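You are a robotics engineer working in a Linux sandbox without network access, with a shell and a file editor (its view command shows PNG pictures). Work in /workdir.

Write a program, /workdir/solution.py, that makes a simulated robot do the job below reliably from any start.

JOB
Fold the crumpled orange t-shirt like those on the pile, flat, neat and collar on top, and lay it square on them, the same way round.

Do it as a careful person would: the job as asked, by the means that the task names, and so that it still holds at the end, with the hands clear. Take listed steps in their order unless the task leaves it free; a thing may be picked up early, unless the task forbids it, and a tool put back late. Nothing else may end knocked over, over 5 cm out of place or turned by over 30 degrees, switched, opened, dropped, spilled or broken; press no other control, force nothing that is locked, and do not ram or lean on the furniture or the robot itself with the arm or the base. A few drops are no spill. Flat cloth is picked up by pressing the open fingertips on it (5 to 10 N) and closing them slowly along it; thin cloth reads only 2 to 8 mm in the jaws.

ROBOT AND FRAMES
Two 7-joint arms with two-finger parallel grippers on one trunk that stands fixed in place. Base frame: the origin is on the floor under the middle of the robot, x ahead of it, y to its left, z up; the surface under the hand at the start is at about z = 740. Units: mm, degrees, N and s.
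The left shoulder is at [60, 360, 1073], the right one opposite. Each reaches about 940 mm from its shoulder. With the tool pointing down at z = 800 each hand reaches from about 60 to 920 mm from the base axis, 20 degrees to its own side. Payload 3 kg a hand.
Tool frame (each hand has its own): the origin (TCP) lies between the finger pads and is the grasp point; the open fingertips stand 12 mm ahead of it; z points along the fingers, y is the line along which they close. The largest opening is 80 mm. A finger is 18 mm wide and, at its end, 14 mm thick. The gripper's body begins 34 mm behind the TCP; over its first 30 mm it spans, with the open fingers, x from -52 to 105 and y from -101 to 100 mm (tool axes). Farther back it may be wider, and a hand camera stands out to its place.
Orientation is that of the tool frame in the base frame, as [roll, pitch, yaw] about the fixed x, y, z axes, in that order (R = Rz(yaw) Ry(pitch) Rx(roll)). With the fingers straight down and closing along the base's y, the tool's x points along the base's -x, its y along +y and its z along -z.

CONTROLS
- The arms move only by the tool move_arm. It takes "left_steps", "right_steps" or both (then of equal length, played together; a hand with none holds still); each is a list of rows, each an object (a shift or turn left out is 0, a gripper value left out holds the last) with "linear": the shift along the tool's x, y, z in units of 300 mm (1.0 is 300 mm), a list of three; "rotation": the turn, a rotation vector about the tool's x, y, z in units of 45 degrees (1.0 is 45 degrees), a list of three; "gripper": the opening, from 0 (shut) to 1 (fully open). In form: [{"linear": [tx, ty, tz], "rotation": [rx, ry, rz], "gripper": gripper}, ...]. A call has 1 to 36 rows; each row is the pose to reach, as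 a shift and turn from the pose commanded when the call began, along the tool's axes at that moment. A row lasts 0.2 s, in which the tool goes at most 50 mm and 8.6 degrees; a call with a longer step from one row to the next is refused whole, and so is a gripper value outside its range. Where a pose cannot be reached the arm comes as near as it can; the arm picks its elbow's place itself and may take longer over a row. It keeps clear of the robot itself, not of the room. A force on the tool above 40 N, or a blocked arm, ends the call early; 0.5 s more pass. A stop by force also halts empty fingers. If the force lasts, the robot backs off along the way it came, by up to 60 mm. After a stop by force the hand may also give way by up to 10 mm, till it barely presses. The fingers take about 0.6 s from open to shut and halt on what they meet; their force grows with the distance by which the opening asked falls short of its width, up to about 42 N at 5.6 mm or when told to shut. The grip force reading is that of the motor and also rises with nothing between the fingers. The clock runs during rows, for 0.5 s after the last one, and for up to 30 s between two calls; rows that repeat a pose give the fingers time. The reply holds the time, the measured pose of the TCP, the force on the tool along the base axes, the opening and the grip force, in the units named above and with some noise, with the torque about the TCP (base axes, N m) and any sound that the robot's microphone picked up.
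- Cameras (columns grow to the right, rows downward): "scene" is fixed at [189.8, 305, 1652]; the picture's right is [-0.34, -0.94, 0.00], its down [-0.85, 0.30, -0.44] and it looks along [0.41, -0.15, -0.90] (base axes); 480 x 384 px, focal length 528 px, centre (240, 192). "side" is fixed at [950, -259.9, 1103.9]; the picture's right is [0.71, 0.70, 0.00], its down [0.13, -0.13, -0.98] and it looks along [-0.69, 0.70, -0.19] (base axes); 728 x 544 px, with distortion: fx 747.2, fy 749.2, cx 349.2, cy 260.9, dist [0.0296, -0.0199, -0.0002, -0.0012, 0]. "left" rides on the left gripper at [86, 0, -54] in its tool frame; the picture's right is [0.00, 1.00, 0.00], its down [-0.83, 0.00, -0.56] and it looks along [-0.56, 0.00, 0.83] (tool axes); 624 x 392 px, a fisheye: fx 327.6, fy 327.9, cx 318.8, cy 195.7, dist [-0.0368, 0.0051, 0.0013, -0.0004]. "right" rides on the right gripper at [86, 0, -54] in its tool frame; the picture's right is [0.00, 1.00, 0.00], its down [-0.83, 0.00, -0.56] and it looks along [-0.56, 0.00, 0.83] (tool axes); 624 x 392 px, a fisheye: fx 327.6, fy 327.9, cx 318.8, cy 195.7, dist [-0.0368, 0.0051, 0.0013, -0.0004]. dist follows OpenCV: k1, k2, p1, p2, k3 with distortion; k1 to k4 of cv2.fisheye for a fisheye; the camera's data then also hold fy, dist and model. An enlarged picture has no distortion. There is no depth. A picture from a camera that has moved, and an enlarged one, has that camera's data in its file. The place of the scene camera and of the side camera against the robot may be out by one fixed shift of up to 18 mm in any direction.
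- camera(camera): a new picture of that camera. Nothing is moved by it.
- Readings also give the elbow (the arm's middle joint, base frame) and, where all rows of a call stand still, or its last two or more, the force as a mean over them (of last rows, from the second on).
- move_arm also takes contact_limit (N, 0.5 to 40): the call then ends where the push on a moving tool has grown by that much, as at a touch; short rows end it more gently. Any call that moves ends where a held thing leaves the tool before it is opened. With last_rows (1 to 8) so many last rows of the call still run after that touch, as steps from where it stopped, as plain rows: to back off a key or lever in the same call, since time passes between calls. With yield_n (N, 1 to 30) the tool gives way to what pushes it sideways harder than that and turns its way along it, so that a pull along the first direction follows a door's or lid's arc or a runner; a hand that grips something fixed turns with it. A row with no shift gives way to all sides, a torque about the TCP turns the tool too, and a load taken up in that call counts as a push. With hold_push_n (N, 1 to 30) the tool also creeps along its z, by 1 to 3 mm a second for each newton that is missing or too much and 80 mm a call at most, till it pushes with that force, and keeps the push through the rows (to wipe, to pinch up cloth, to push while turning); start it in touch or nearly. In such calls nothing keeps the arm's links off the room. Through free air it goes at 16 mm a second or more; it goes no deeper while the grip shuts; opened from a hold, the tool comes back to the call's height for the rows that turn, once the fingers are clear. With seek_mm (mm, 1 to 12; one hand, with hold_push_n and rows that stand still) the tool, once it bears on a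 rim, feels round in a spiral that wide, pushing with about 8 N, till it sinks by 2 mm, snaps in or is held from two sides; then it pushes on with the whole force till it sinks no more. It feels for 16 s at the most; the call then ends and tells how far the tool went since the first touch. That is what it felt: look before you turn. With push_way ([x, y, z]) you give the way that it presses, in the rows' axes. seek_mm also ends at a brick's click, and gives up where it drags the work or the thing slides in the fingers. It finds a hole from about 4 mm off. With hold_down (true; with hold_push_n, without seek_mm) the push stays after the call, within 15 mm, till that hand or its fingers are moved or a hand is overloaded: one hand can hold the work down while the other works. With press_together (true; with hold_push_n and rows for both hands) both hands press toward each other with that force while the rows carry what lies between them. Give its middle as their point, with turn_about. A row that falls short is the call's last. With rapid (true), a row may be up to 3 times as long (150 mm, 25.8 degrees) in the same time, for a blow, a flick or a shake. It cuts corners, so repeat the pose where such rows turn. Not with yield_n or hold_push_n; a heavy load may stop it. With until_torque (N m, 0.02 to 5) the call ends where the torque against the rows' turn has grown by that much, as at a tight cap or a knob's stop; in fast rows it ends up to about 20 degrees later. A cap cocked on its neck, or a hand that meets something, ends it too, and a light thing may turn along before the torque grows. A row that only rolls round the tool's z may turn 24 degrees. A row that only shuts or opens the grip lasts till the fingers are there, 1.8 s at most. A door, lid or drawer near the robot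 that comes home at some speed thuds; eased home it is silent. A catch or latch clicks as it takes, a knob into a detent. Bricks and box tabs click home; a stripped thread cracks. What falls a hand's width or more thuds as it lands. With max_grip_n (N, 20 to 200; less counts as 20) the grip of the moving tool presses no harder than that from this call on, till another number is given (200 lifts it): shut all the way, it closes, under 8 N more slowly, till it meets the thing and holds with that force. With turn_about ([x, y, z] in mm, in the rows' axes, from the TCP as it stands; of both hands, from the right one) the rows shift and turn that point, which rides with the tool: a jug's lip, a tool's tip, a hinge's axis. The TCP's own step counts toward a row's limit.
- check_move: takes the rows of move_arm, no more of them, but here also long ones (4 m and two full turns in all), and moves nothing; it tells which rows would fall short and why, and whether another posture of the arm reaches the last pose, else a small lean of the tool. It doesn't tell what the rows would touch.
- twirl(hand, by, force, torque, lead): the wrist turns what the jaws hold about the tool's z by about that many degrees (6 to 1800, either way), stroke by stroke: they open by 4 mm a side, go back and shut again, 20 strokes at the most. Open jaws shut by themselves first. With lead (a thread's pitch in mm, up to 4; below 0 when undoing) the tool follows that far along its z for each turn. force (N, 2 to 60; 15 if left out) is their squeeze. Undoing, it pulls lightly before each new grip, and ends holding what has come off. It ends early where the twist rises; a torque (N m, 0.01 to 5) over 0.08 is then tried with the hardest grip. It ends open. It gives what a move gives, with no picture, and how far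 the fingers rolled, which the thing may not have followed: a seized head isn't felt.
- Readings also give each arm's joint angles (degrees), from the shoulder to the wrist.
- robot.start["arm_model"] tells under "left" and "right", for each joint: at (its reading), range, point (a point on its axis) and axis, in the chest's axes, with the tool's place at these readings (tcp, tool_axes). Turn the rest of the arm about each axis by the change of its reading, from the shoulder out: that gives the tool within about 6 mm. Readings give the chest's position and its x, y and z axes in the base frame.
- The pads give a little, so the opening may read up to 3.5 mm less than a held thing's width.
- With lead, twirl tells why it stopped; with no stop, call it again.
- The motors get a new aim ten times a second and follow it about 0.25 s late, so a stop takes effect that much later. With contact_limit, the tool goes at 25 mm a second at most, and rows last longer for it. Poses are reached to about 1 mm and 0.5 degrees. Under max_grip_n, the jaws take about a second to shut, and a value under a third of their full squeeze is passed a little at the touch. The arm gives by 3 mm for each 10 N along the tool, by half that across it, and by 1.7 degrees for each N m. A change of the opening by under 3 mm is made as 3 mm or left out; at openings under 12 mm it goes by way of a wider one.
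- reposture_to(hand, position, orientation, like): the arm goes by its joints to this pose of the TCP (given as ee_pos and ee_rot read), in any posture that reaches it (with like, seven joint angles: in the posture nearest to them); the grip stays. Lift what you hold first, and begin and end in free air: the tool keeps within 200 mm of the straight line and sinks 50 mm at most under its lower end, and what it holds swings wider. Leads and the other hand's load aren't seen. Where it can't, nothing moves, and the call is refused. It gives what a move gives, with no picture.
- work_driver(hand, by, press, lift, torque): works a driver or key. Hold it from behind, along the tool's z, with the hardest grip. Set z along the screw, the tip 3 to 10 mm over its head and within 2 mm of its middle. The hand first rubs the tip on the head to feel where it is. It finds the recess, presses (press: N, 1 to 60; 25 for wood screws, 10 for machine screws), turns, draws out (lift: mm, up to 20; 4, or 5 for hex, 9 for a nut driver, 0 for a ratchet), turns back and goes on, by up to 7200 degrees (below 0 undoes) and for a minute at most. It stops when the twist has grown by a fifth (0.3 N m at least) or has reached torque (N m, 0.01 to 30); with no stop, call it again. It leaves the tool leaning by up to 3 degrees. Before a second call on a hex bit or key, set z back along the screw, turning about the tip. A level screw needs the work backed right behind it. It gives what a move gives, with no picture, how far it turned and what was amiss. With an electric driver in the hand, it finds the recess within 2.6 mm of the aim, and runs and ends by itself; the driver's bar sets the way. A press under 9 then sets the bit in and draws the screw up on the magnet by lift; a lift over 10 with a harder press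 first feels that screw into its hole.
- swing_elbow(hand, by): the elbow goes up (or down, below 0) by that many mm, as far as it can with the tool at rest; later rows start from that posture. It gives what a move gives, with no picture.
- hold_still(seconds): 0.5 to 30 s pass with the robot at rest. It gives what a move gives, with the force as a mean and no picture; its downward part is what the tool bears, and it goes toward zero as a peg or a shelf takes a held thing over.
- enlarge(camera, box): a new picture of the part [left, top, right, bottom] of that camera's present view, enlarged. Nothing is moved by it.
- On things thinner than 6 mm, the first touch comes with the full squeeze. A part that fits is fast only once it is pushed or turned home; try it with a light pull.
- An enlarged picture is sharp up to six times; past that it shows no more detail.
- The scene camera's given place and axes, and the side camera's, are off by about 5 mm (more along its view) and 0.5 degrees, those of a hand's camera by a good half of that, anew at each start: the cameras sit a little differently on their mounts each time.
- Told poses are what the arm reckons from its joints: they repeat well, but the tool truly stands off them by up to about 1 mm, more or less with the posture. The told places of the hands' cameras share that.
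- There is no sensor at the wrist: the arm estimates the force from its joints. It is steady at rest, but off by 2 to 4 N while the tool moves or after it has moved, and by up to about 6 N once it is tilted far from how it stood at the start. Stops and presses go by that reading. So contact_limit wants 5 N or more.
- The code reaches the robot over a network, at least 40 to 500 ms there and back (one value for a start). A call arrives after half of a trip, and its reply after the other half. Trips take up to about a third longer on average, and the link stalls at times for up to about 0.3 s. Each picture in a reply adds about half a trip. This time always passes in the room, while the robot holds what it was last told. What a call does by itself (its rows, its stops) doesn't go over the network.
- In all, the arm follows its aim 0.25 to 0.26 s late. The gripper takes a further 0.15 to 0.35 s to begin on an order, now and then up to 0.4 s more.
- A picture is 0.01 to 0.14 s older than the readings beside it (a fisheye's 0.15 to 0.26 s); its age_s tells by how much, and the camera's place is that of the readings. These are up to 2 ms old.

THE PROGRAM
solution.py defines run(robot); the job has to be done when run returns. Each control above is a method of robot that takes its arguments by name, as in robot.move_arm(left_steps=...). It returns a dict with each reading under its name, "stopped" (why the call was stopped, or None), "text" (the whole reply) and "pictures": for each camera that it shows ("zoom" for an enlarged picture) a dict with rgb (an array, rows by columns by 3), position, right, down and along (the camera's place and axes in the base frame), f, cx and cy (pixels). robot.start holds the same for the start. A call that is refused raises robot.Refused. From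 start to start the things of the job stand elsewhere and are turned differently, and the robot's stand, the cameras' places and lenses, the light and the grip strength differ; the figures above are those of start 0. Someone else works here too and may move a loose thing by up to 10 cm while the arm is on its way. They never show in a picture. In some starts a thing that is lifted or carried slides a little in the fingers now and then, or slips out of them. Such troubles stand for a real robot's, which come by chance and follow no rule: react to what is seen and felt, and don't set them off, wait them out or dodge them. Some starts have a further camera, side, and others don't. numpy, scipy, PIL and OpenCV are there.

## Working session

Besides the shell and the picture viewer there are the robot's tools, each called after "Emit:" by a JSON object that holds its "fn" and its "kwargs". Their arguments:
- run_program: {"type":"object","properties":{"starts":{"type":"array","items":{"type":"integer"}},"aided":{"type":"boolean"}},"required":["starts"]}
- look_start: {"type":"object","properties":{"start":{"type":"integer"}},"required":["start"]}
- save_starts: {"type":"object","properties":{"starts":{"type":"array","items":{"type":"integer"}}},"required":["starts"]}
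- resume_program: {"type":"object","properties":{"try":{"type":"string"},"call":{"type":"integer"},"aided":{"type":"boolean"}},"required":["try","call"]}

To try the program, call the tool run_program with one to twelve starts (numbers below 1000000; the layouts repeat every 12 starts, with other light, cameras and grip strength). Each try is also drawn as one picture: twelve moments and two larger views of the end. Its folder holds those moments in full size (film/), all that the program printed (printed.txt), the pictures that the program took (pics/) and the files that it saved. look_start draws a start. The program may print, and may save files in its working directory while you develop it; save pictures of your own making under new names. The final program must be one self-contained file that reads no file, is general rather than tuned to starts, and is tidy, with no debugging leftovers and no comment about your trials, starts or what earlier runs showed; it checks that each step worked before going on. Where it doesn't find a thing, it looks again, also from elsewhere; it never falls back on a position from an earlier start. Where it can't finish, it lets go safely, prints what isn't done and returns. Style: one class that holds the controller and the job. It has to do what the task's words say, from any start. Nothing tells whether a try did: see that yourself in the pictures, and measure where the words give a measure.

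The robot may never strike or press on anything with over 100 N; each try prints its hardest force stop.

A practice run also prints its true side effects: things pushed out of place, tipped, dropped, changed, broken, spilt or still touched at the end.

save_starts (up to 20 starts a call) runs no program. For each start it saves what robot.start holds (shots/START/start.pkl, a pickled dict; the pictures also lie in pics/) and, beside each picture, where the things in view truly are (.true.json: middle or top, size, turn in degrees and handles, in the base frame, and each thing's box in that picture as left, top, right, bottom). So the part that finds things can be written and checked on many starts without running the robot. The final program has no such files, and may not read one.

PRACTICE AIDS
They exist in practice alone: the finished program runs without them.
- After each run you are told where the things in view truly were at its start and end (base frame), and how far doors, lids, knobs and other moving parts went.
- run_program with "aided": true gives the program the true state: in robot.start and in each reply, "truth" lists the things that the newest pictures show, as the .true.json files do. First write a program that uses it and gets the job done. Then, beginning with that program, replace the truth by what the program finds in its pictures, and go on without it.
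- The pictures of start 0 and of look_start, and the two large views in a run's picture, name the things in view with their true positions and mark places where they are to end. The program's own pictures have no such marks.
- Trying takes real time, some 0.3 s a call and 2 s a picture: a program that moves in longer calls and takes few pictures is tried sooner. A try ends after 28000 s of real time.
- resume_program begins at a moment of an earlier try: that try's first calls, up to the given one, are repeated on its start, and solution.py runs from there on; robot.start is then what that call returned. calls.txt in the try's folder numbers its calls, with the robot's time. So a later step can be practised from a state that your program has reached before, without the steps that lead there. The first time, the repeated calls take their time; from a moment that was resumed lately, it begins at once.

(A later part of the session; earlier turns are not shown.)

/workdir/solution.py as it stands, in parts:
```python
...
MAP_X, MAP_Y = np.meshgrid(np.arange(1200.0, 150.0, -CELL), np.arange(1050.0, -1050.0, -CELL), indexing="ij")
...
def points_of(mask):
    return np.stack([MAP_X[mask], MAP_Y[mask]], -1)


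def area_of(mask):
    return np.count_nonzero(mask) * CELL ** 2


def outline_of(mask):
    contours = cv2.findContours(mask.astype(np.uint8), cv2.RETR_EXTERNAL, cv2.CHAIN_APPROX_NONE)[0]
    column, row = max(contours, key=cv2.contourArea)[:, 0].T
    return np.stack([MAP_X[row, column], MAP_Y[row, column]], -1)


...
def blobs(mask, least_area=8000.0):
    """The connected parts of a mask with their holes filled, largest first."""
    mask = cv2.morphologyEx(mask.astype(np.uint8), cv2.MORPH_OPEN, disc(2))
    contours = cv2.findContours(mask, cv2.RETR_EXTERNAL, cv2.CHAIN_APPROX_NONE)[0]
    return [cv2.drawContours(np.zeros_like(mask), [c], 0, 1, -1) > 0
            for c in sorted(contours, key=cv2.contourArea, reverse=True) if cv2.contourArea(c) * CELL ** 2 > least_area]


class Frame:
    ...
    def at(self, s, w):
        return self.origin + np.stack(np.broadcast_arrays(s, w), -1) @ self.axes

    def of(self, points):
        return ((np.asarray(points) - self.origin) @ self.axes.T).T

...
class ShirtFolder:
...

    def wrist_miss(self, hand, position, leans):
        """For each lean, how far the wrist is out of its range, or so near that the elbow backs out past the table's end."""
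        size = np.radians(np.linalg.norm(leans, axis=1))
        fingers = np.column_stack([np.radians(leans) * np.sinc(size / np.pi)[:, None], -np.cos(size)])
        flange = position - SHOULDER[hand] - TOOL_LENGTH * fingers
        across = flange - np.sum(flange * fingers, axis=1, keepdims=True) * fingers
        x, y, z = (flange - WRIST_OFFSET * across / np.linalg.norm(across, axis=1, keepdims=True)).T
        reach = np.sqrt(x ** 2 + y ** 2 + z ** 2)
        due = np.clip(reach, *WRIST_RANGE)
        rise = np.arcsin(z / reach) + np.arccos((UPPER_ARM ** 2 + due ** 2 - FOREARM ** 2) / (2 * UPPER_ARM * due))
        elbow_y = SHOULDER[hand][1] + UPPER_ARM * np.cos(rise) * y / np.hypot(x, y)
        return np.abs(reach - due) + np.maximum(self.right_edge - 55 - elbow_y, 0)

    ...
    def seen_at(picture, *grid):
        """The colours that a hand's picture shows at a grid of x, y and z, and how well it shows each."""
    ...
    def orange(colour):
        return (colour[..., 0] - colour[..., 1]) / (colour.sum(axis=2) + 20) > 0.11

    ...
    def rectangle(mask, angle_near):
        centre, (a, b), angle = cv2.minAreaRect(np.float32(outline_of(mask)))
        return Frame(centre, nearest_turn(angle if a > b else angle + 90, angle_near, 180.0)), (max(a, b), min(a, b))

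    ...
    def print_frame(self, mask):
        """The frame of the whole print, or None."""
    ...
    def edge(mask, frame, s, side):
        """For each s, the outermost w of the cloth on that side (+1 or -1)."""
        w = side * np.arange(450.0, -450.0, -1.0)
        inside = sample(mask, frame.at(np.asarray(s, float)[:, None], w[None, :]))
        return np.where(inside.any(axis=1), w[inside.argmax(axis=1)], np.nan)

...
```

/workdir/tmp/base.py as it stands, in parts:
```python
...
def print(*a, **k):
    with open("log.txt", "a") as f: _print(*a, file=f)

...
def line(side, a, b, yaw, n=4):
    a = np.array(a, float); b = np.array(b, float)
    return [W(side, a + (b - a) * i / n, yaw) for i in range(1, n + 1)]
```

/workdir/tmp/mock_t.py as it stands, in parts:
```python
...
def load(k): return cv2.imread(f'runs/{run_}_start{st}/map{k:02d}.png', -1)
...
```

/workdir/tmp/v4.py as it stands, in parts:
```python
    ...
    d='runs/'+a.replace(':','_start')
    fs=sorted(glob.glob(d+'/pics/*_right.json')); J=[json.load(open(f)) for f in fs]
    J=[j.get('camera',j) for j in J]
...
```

View /workdir/runs/047_start88/film.png

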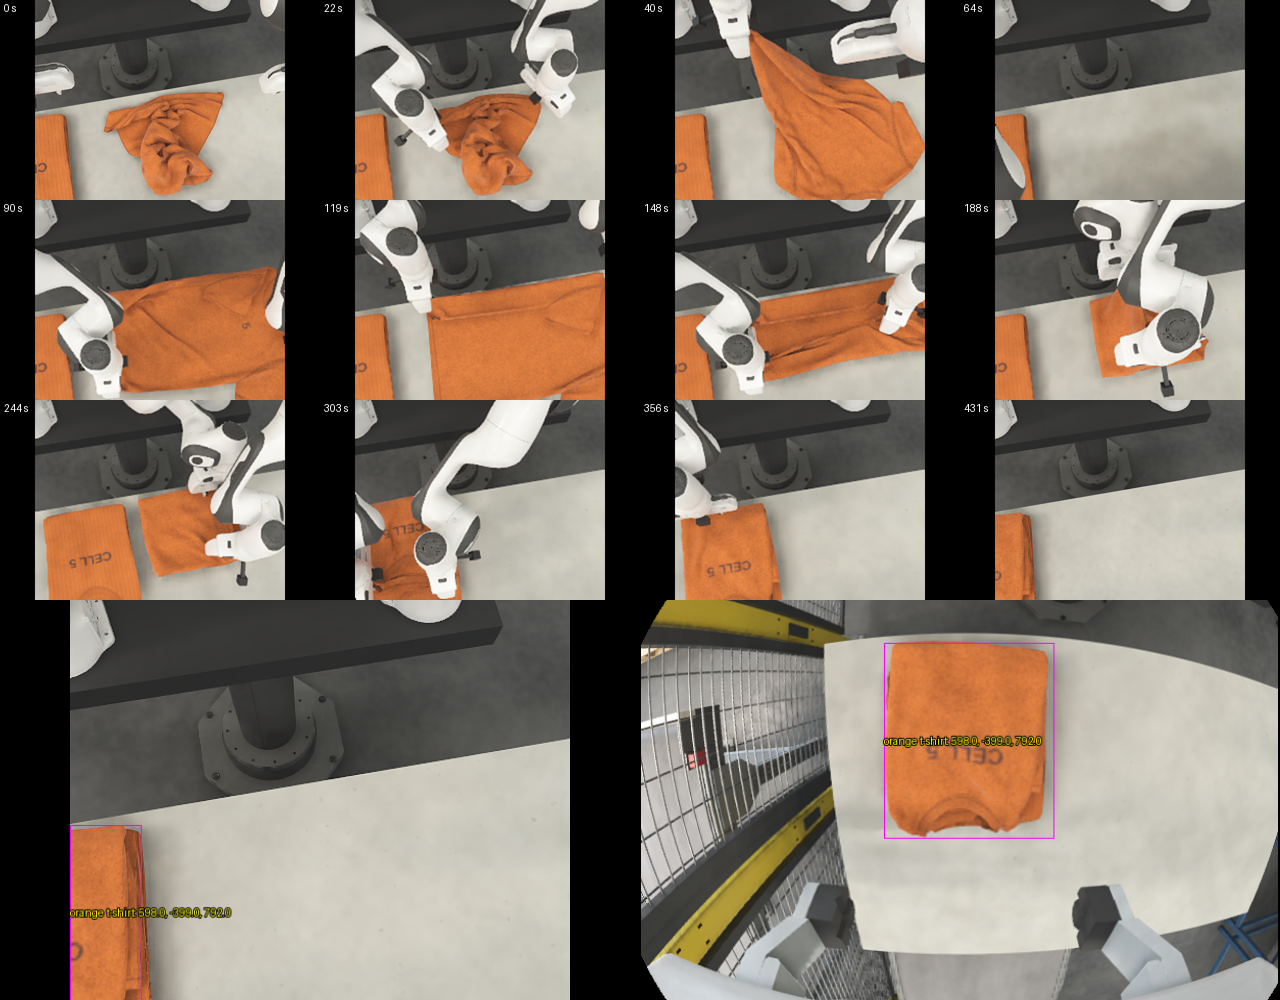

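View /workdir/runs/047_start94/film.png

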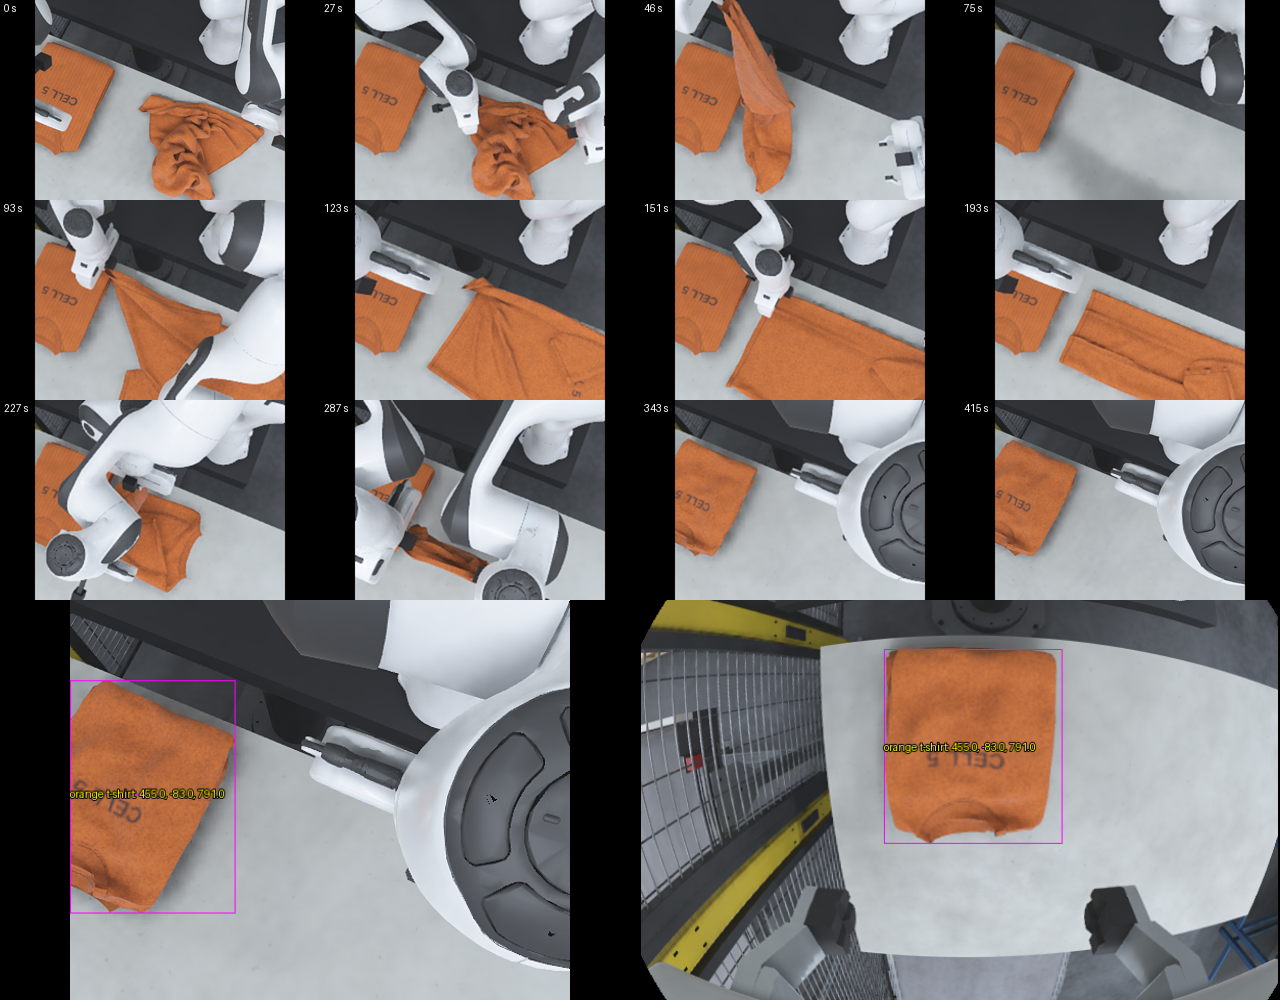

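```bash
cd /workdir && cat > tmp/meas.py <<'E'
import cv2, numpy as np, sys, glob, json
sys.path.insert(0,'.')
from solution import *
S=ShirtFolder
T=[]
for n in range(84,96):
    d='runs/047_start%d'%n
    fs=sorted(glob.glob(d+'/pics/*_right.json')); J=[json.load(open(f)) for f in fs]
    J=[j.get('camera',j) for j in J]
    hi=[i for i,j in enumerate(J) if j['position'][2]>1300]
    def pic(i): return dict(J[i],rgb=cv2.imread(fs[i][:-4]+'png')[...,::-1].copy())
    def masks(i,z):
        col=S.seen_at(pic(i),MAP_X,MAP_Y,z); col=col[0]*(col[1]>0)[...,None]
        return col,blobs(S.orange(col),30000)
    # last high view with two blobs (bare pile + packet) or with the packet touching
    two=[i for i in hi if sum(area_of(m) for m in masks(i,775.)[1])>150000]
    b=two[-1]
    col,ms=masks(b,775.)
    m=min(ms,key=lambda m:np.linalg.norm(points_of(m).mean(0)-J[b]['position'][:2]))
    pile,size=S.rectangle(m,0.)
    after=[i for i in hi if i>b]
    same=[i for i in after if np.linalg.norm(np.subtract(J[i]['position'],J[after[0]]['position']))<3]
    a=same[-1]
    col2,ms=masks(a,792.)
    m2=min(ms,key=lambda m:np.linalg.norm(points_of(m).mean(0)-pile.origin))
    s0,w0=pile.of(outline_of(m)); s1,w1=pile.of(outline_of(m2))
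    col3,ms=masks(hi[-1],792.)
    m3=min(ms,key=lambda m:np.linalg.norm(points_of(m).mean(0)-J[hi[-1]]['position'][:2]))
    f3,size3=S.rectangle(m3,0.)
    first=[mm for mm in masks(hi[0],775.)[1]]
    f0,sz0=S.rectangle(min(first,key=lambda m:points_of(m).mean(0)[1]),0.)
    o=S.__new__(S); o.colour=col2; logo=o.print_frame(m2)
    print(n,fs[b][-14:-11],fs[a][-14:-11],'pile %.0fx%.0f'%size,'final %.0fx%.0f'%size3,
      'beyond pile: collar %+.0f fold %+.0f left %+.0f right %+.0f'%(s1.max()-s0.max(),s0.min()-s1.min(),w1.max()-w0.max(),w0.min()-w1.min()),
      'print',None if logo is None else (np.round(pile.of(logo.origin)),round(logo.angle-pile.angle,1)),'stack moved %.0f'%np.linalg.norm(f3.origin-f0.origin))
    s,w=np.meshgrid(np.arange(225,-215,-1.),np.arange(175,-175,-1.),indexing='ij')
    im=S.seen_at(pic(a),*pile.at(s,w).transpose(2,0,1),792.)[0][...,::-1]
    c=np.ascontiguousarray(np.clip(im+0.8*(im-cv2.GaussianBlur(im,(0,0),9)),0,255).astype(np.uint8))
    cv2.polylines(c,[np.int32(np.c_[175-w0,225-s0])],True,(255,0,0),1)
    cv2.putText(c,str(n),(3,14),0,.5,(255,0,0),1); T.append(c)
cv2.imwrite('tmp/meas.png',np.vstack([np.hstack(T[i:i+4]) for i in range(0,12,4)]))
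E
python tmp/meas.py
```

```text
84 124 225 pile 610x352 final 365x309 beyond pile: collar +16 fold -314 left +14 right -2 print (array([170.,  25.]), np.float64(93.0)) stack moved 5
85 132 191 pile 354x279 final 362x291 beyond pile: collar +10 fold -2 left +7 right +3 print (array([29.,  3.]), np.float64(2.0)) stack moved 9
86 174 231 pile 359x284 final 372x306 beyond pile: collar +17 fold -5 left +16 right +11 print (array([31., -3.]), np.float64(-1.8)) stack moved 15
87 201 237 pile 354x278 final 364x292 beyond pile: collar -4 fold +36 left +12 right -4 print (array([-81.,  10.]), np.float64(-9.0)) stack moved 11
88 131 226 pile 352x278 final 356x288 beyond pile: collar +12 fold -6 left +2 right +4 print (array([24.,  1.]), np.float64(-4.5)) stack moved 8
89 180 269 pile 353x278 final 369x293 beyond pile: collar +12 fold +2 left +2 right +13 print (array([ 23., -13.]), np.float64(1.1)) stack moved 14
90 187 285 pile 356x281 final 378x287 beyond pile: collar +10 fold +15 left +3 right +4 print (array([21., -0.]), np.float64(2.3)) stack moved 17
91 142 201 pile 352x277 final 364x303 beyond pile: collar +12 fold -0 left +20 right +5 print (array([25.,  0.]), np.float64(0.6)) stack moved 18
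92 224 264 pile 356x282 final 370x287 beyond pile: collar -8 fold +40 left +0 right +0 print (array([-87., -12.]), np.float64(1.5)) stack moved 6
93 132 230 pile 356x281 final 374x295 beyond pile: collar +10 fold +5 left +1 right +13 print (array([28., -1.]), np.float64(-3.0)) stack moved 9
94 139 241 pile 352x280 final 357x299 beyond pile: collar +8 fold -2 left +18 right +2 print (array([23.,  6.]), np.float64(-3.0)) stack moved 10
95 138 240 pile 348x274 final 350x288 beyond pile: collar -4 fold +4 left +4 right +8 print (array([22., -5.]), np.float64(-3.0)) stack moved 3
```

```bash
cd /workdir && python - <<'E'
s=open('tmp/meas.py').read()
s=s.replace("['position']))<3]","['position']))<25]")
s=s.replace("    pile,size=S.rectangle(m,0.)\n","    pile,size=S.rectangle(m,0.)\n    for b in two[::-1]:\n        m=min(masks(b,775.)[1],key=lambda m:points_of(m).mean(0)[1]); pile,size=S.rectangle(m,0.)\n        if size[0]<420: break\n")
s=s.replace("    a=same[-1]\n","    a=same[-1]\n    if n in (87,92): print([(fs[i][-14:-11],np.round(J[i]['position'])) for i in after])\n")
open('tmp/meas.py','w').write(s)
E
python tmp/meas.py
```

```text
84 121 225 pile 353x277 final 365x309 beyond pile: collar +12 fold -0 left +16 right +18 print (array([25., -8.]), np.float64(1.6)) stack moved 5
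85 132 227 pile 354x279 final 362x291 beyond pile: collar +8 fold -0 left +9 right +3 print (array([25.,  8.]), np.float64(0.5)) stack moved 9
86 174 267 pile 359x284 final 372x306 beyond pile: collar +17 fold -3 left +15 right +13 print (array([31., -3.]), np.float64(-3.3)) stack moved 15
[('237', array([ 531., -154., 1366.])), ('254', array([ 530., -152., 1364.])), ('290', array([ 527., -152., 1363.])), ('298', array([ 529., -229., 1366.])), ('307', array([ 530., -345., 1365.])), ('310', array([ 522., -332., 1366.]))]
87 201 290 pile 354x278 final 364x292 beyond pile: collar +10 fold -4 left +14 right +4 print (array([25., -1.]), np.float64(-6.0)) stack moved 11
88 131 226 pile 352x278 final 356x288 beyond pile: collar +12 fold -6 left +2 right +4 print (array([24.,  1.]), np.float64(-4.5)) stack moved 8
89 180 269 pile 353x278 final 369x293 beyond pile: collar +12 fold +2 left +2 right +13 print (array([ 23., -13.]), np.float64(1.1)) stack moved 14
90 187 285 pile 356x281 final 378x287 beyond pile: collar +10 fold +15 left +3 right +4 print (array([21., -0.]), np.float64(2.3)) stack moved 17
91 142 235 pile 352x277 final 364x303 beyond pile: collar +10 fold +0 left +21 right +7 print (array([23., -0.]), np.float64(0.6)) stack moved 18
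[('264', array([ 524., -178., 1366.])), ('281', array([ 520., -179., 1363.])), ('317', array([ 522., -178., 1364.])), ('325', array([ 526., -246., 1365.])), ('328', array([ 527., -240., 1366.]))]
92 224 317 pile 356x282 final 370x287 beyond pile: collar +14 fold +0 left +4 right +0 print (array([26., -9.]), np.float64(-1.5)) stack moved 6
93 132 230 pile 356x281 final 374x295 beyond pile: collar +10 fold +5 left +1 right +13 print (array([28., -1.]), np.float64(-3.0)) stack moved 9
94 139 241 pile 352x280 final 357x299 beyond pile: collar +8 fold -2 left +18 right +2 print (array([23.,  6.]), np.float64(-3.0)) stack moved 10
95 138 240 pile 348x274 final 350x288 beyond pile: collar -4 fold +4 left +4 right +8 print (array([22., -5.]), np.float64(-3.0)) stack moved 3
```

View /workdir/tmp/meas.png

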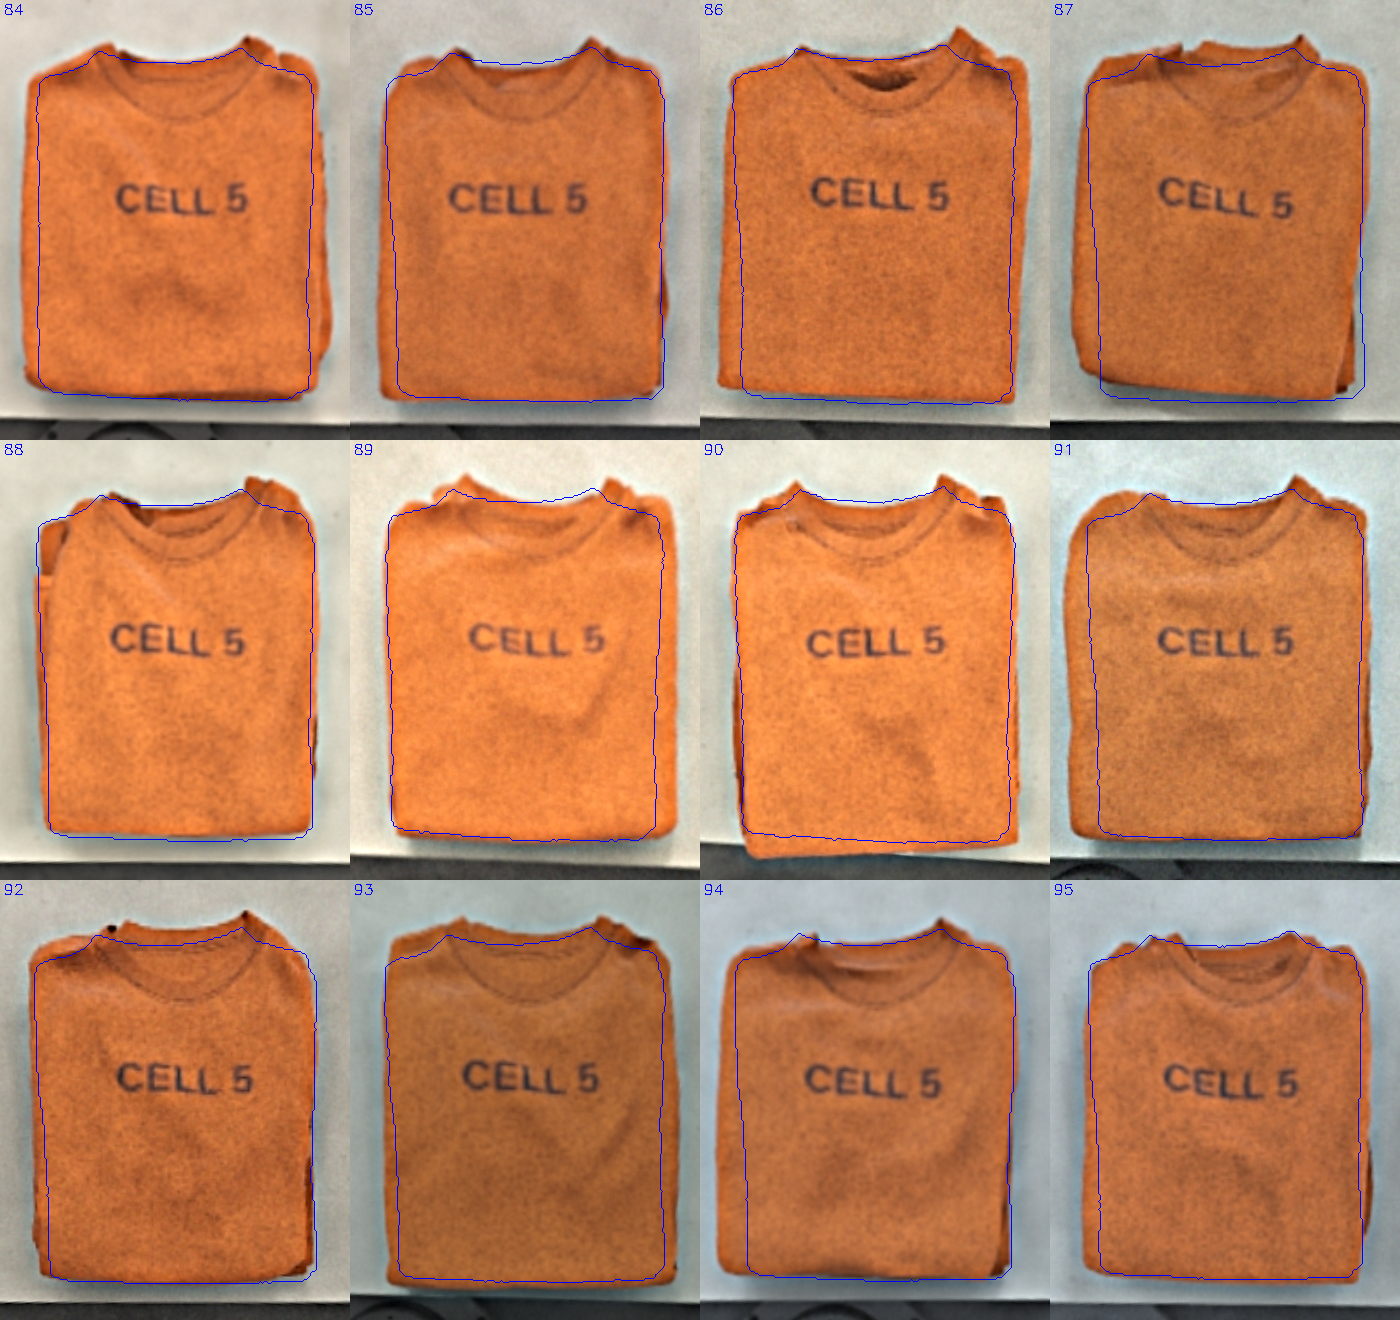

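```bash
cd /workdir; f=$(ls shots/*/pics/*.true.json | head -1); echo $f; python - <<'E'
import json,glob
seen=set()
for f in sorted(glob.glob('/workdir/shots/*/pics/*.true.json')+glob.glob('/workdir/shots/*/*.true.json')):
    j=json.load(open(f))
    for t in (j if isinstance(j,list) else j.get('things',j.values())):
        if 'pile' in json.dumps(t)[:80] and f.split('/')[3] not in seen:
            seen.add(f.split('/')[3]); print(f.split('/')[3],json.dumps(t)[:260])
E
```

```text
shots/0/pics/000_left.true.json
```

```bash
cd /workdir && cat > tmp/meas2.py <<'E'
import cv2, numpy as np, sys, glob, json
sys.path.insert(0,'.')
from solution import *
S=ShirtFolder
T=[]
for n in range(84,96):
    d='runs/047_start%d'%n
    fs=sorted(glob.glob(d+'/pics/*_right.json')); J=[json.load(open(f)) for f in fs]
    J=[j.get('camera',j) for j in J]
    i=[i for i,j in enumerate(J) if j['position'][2]>1300][-1]
    p=dict(J[i],rgb=cv2.imread(fs[i][:-4]+'png')[...,::-1].copy())
    col=S.seen_at(p,MAP_X,MAP_Y,795.); col=col[0]*(col[1]>0)[...,None]
    m=min(blobs(S.orange(col),30000),key=lambda m:np.linalg.norm(points_of(m).mean(0)-p['position'][:2]))
    f,size=S.rectangle(m,0.)
    s=np.arange(-150,121,30.)
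    W=S.edge(m,f,s,1)-S.edge(m,f,s,-1)
    print(n,'rect %.0fx%.0f'%size,'widths',W.astype(int),'median',np.median(W))
    if n in (84,88,91):
        s,w=np.meshgrid(np.arange(205,-205,-.7),np.arange(170,-170,-.7),indexing='ij')
        im=S.seen_at(p,*f.at(s,w).transpose(2,0,1),795.)[0][...,::-1]
        c=np.ascontiguousarray(np.clip(im+0.8*(im-cv2.GaussianBlur(im,(0,0),9)),0,255).astype(np.uint8))
        for k in range(-170,171,10): cv2.line(c,(int((170-k)/.7),0),(int((170-k)/.7),12 if k%50==0 else 6),(255,0,0))
        cv2.putText(c,str(n),(3,34),0,.6,(255,0,0),1); T.append(c)
cv2.imwrite('tmp/meas2.png',np.hstack(T))
E
python tmp/meas2.py
```

```text
84 rect 362x308 widths [291 305 307 306 303 303 302 297 291 288] median 302.5
85 rect 359x291 widths [277 279 291 285 283 283 286 286 281 279] median 283.0
86 rect 372x304 widths [296 296 299 300 300 299 303 304 300 295] median 299.5
87 rect 362x290 widths [267 273 279 279 283 287 289 287 285 281] median 282.0
88 rect 354x284 widths [266 272 271 275 275 279 284 284 284 284] median 277.0
89 rect 367x291 widths [285 285 285 285 287 289 291 289 291 287] median 287.0
90 rect 376x285 widths [275 281 281 281 279 277 283 283 283 281] median 281.0
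91 rect 361x300 widths [293 296 300 295 299 295 299 297 293 291] median 295.5
92 rect 370x285 widths [269 277 277 275 277 281 283 283 281 275] median 277.0
93 rect 373x293 widths [283 287 289 291 291 289 289 289 289 289] median 289.0
94 rect 355x296 widths [289 287 289 293 291 291 293 294 289 281] median 290.0
95 rect 347x287 widths [271 279 285 283 280 281 281 283 280 279] median 280.5
```

View /workdir/tmp/meas2.png

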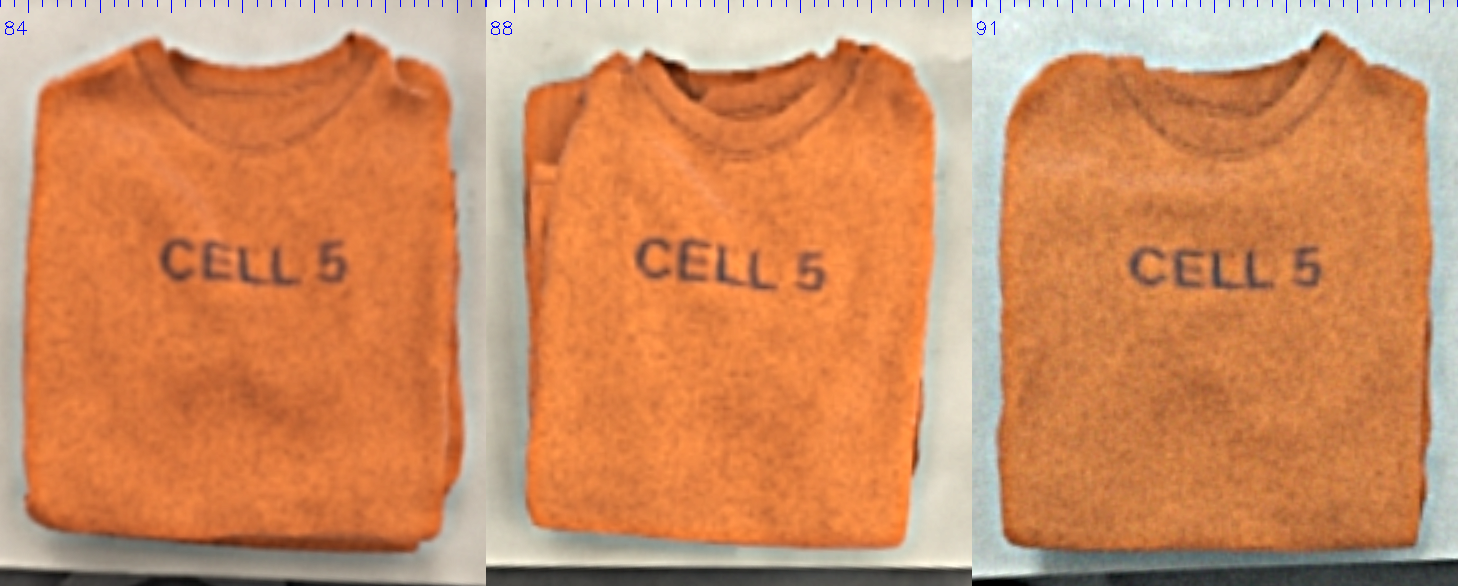

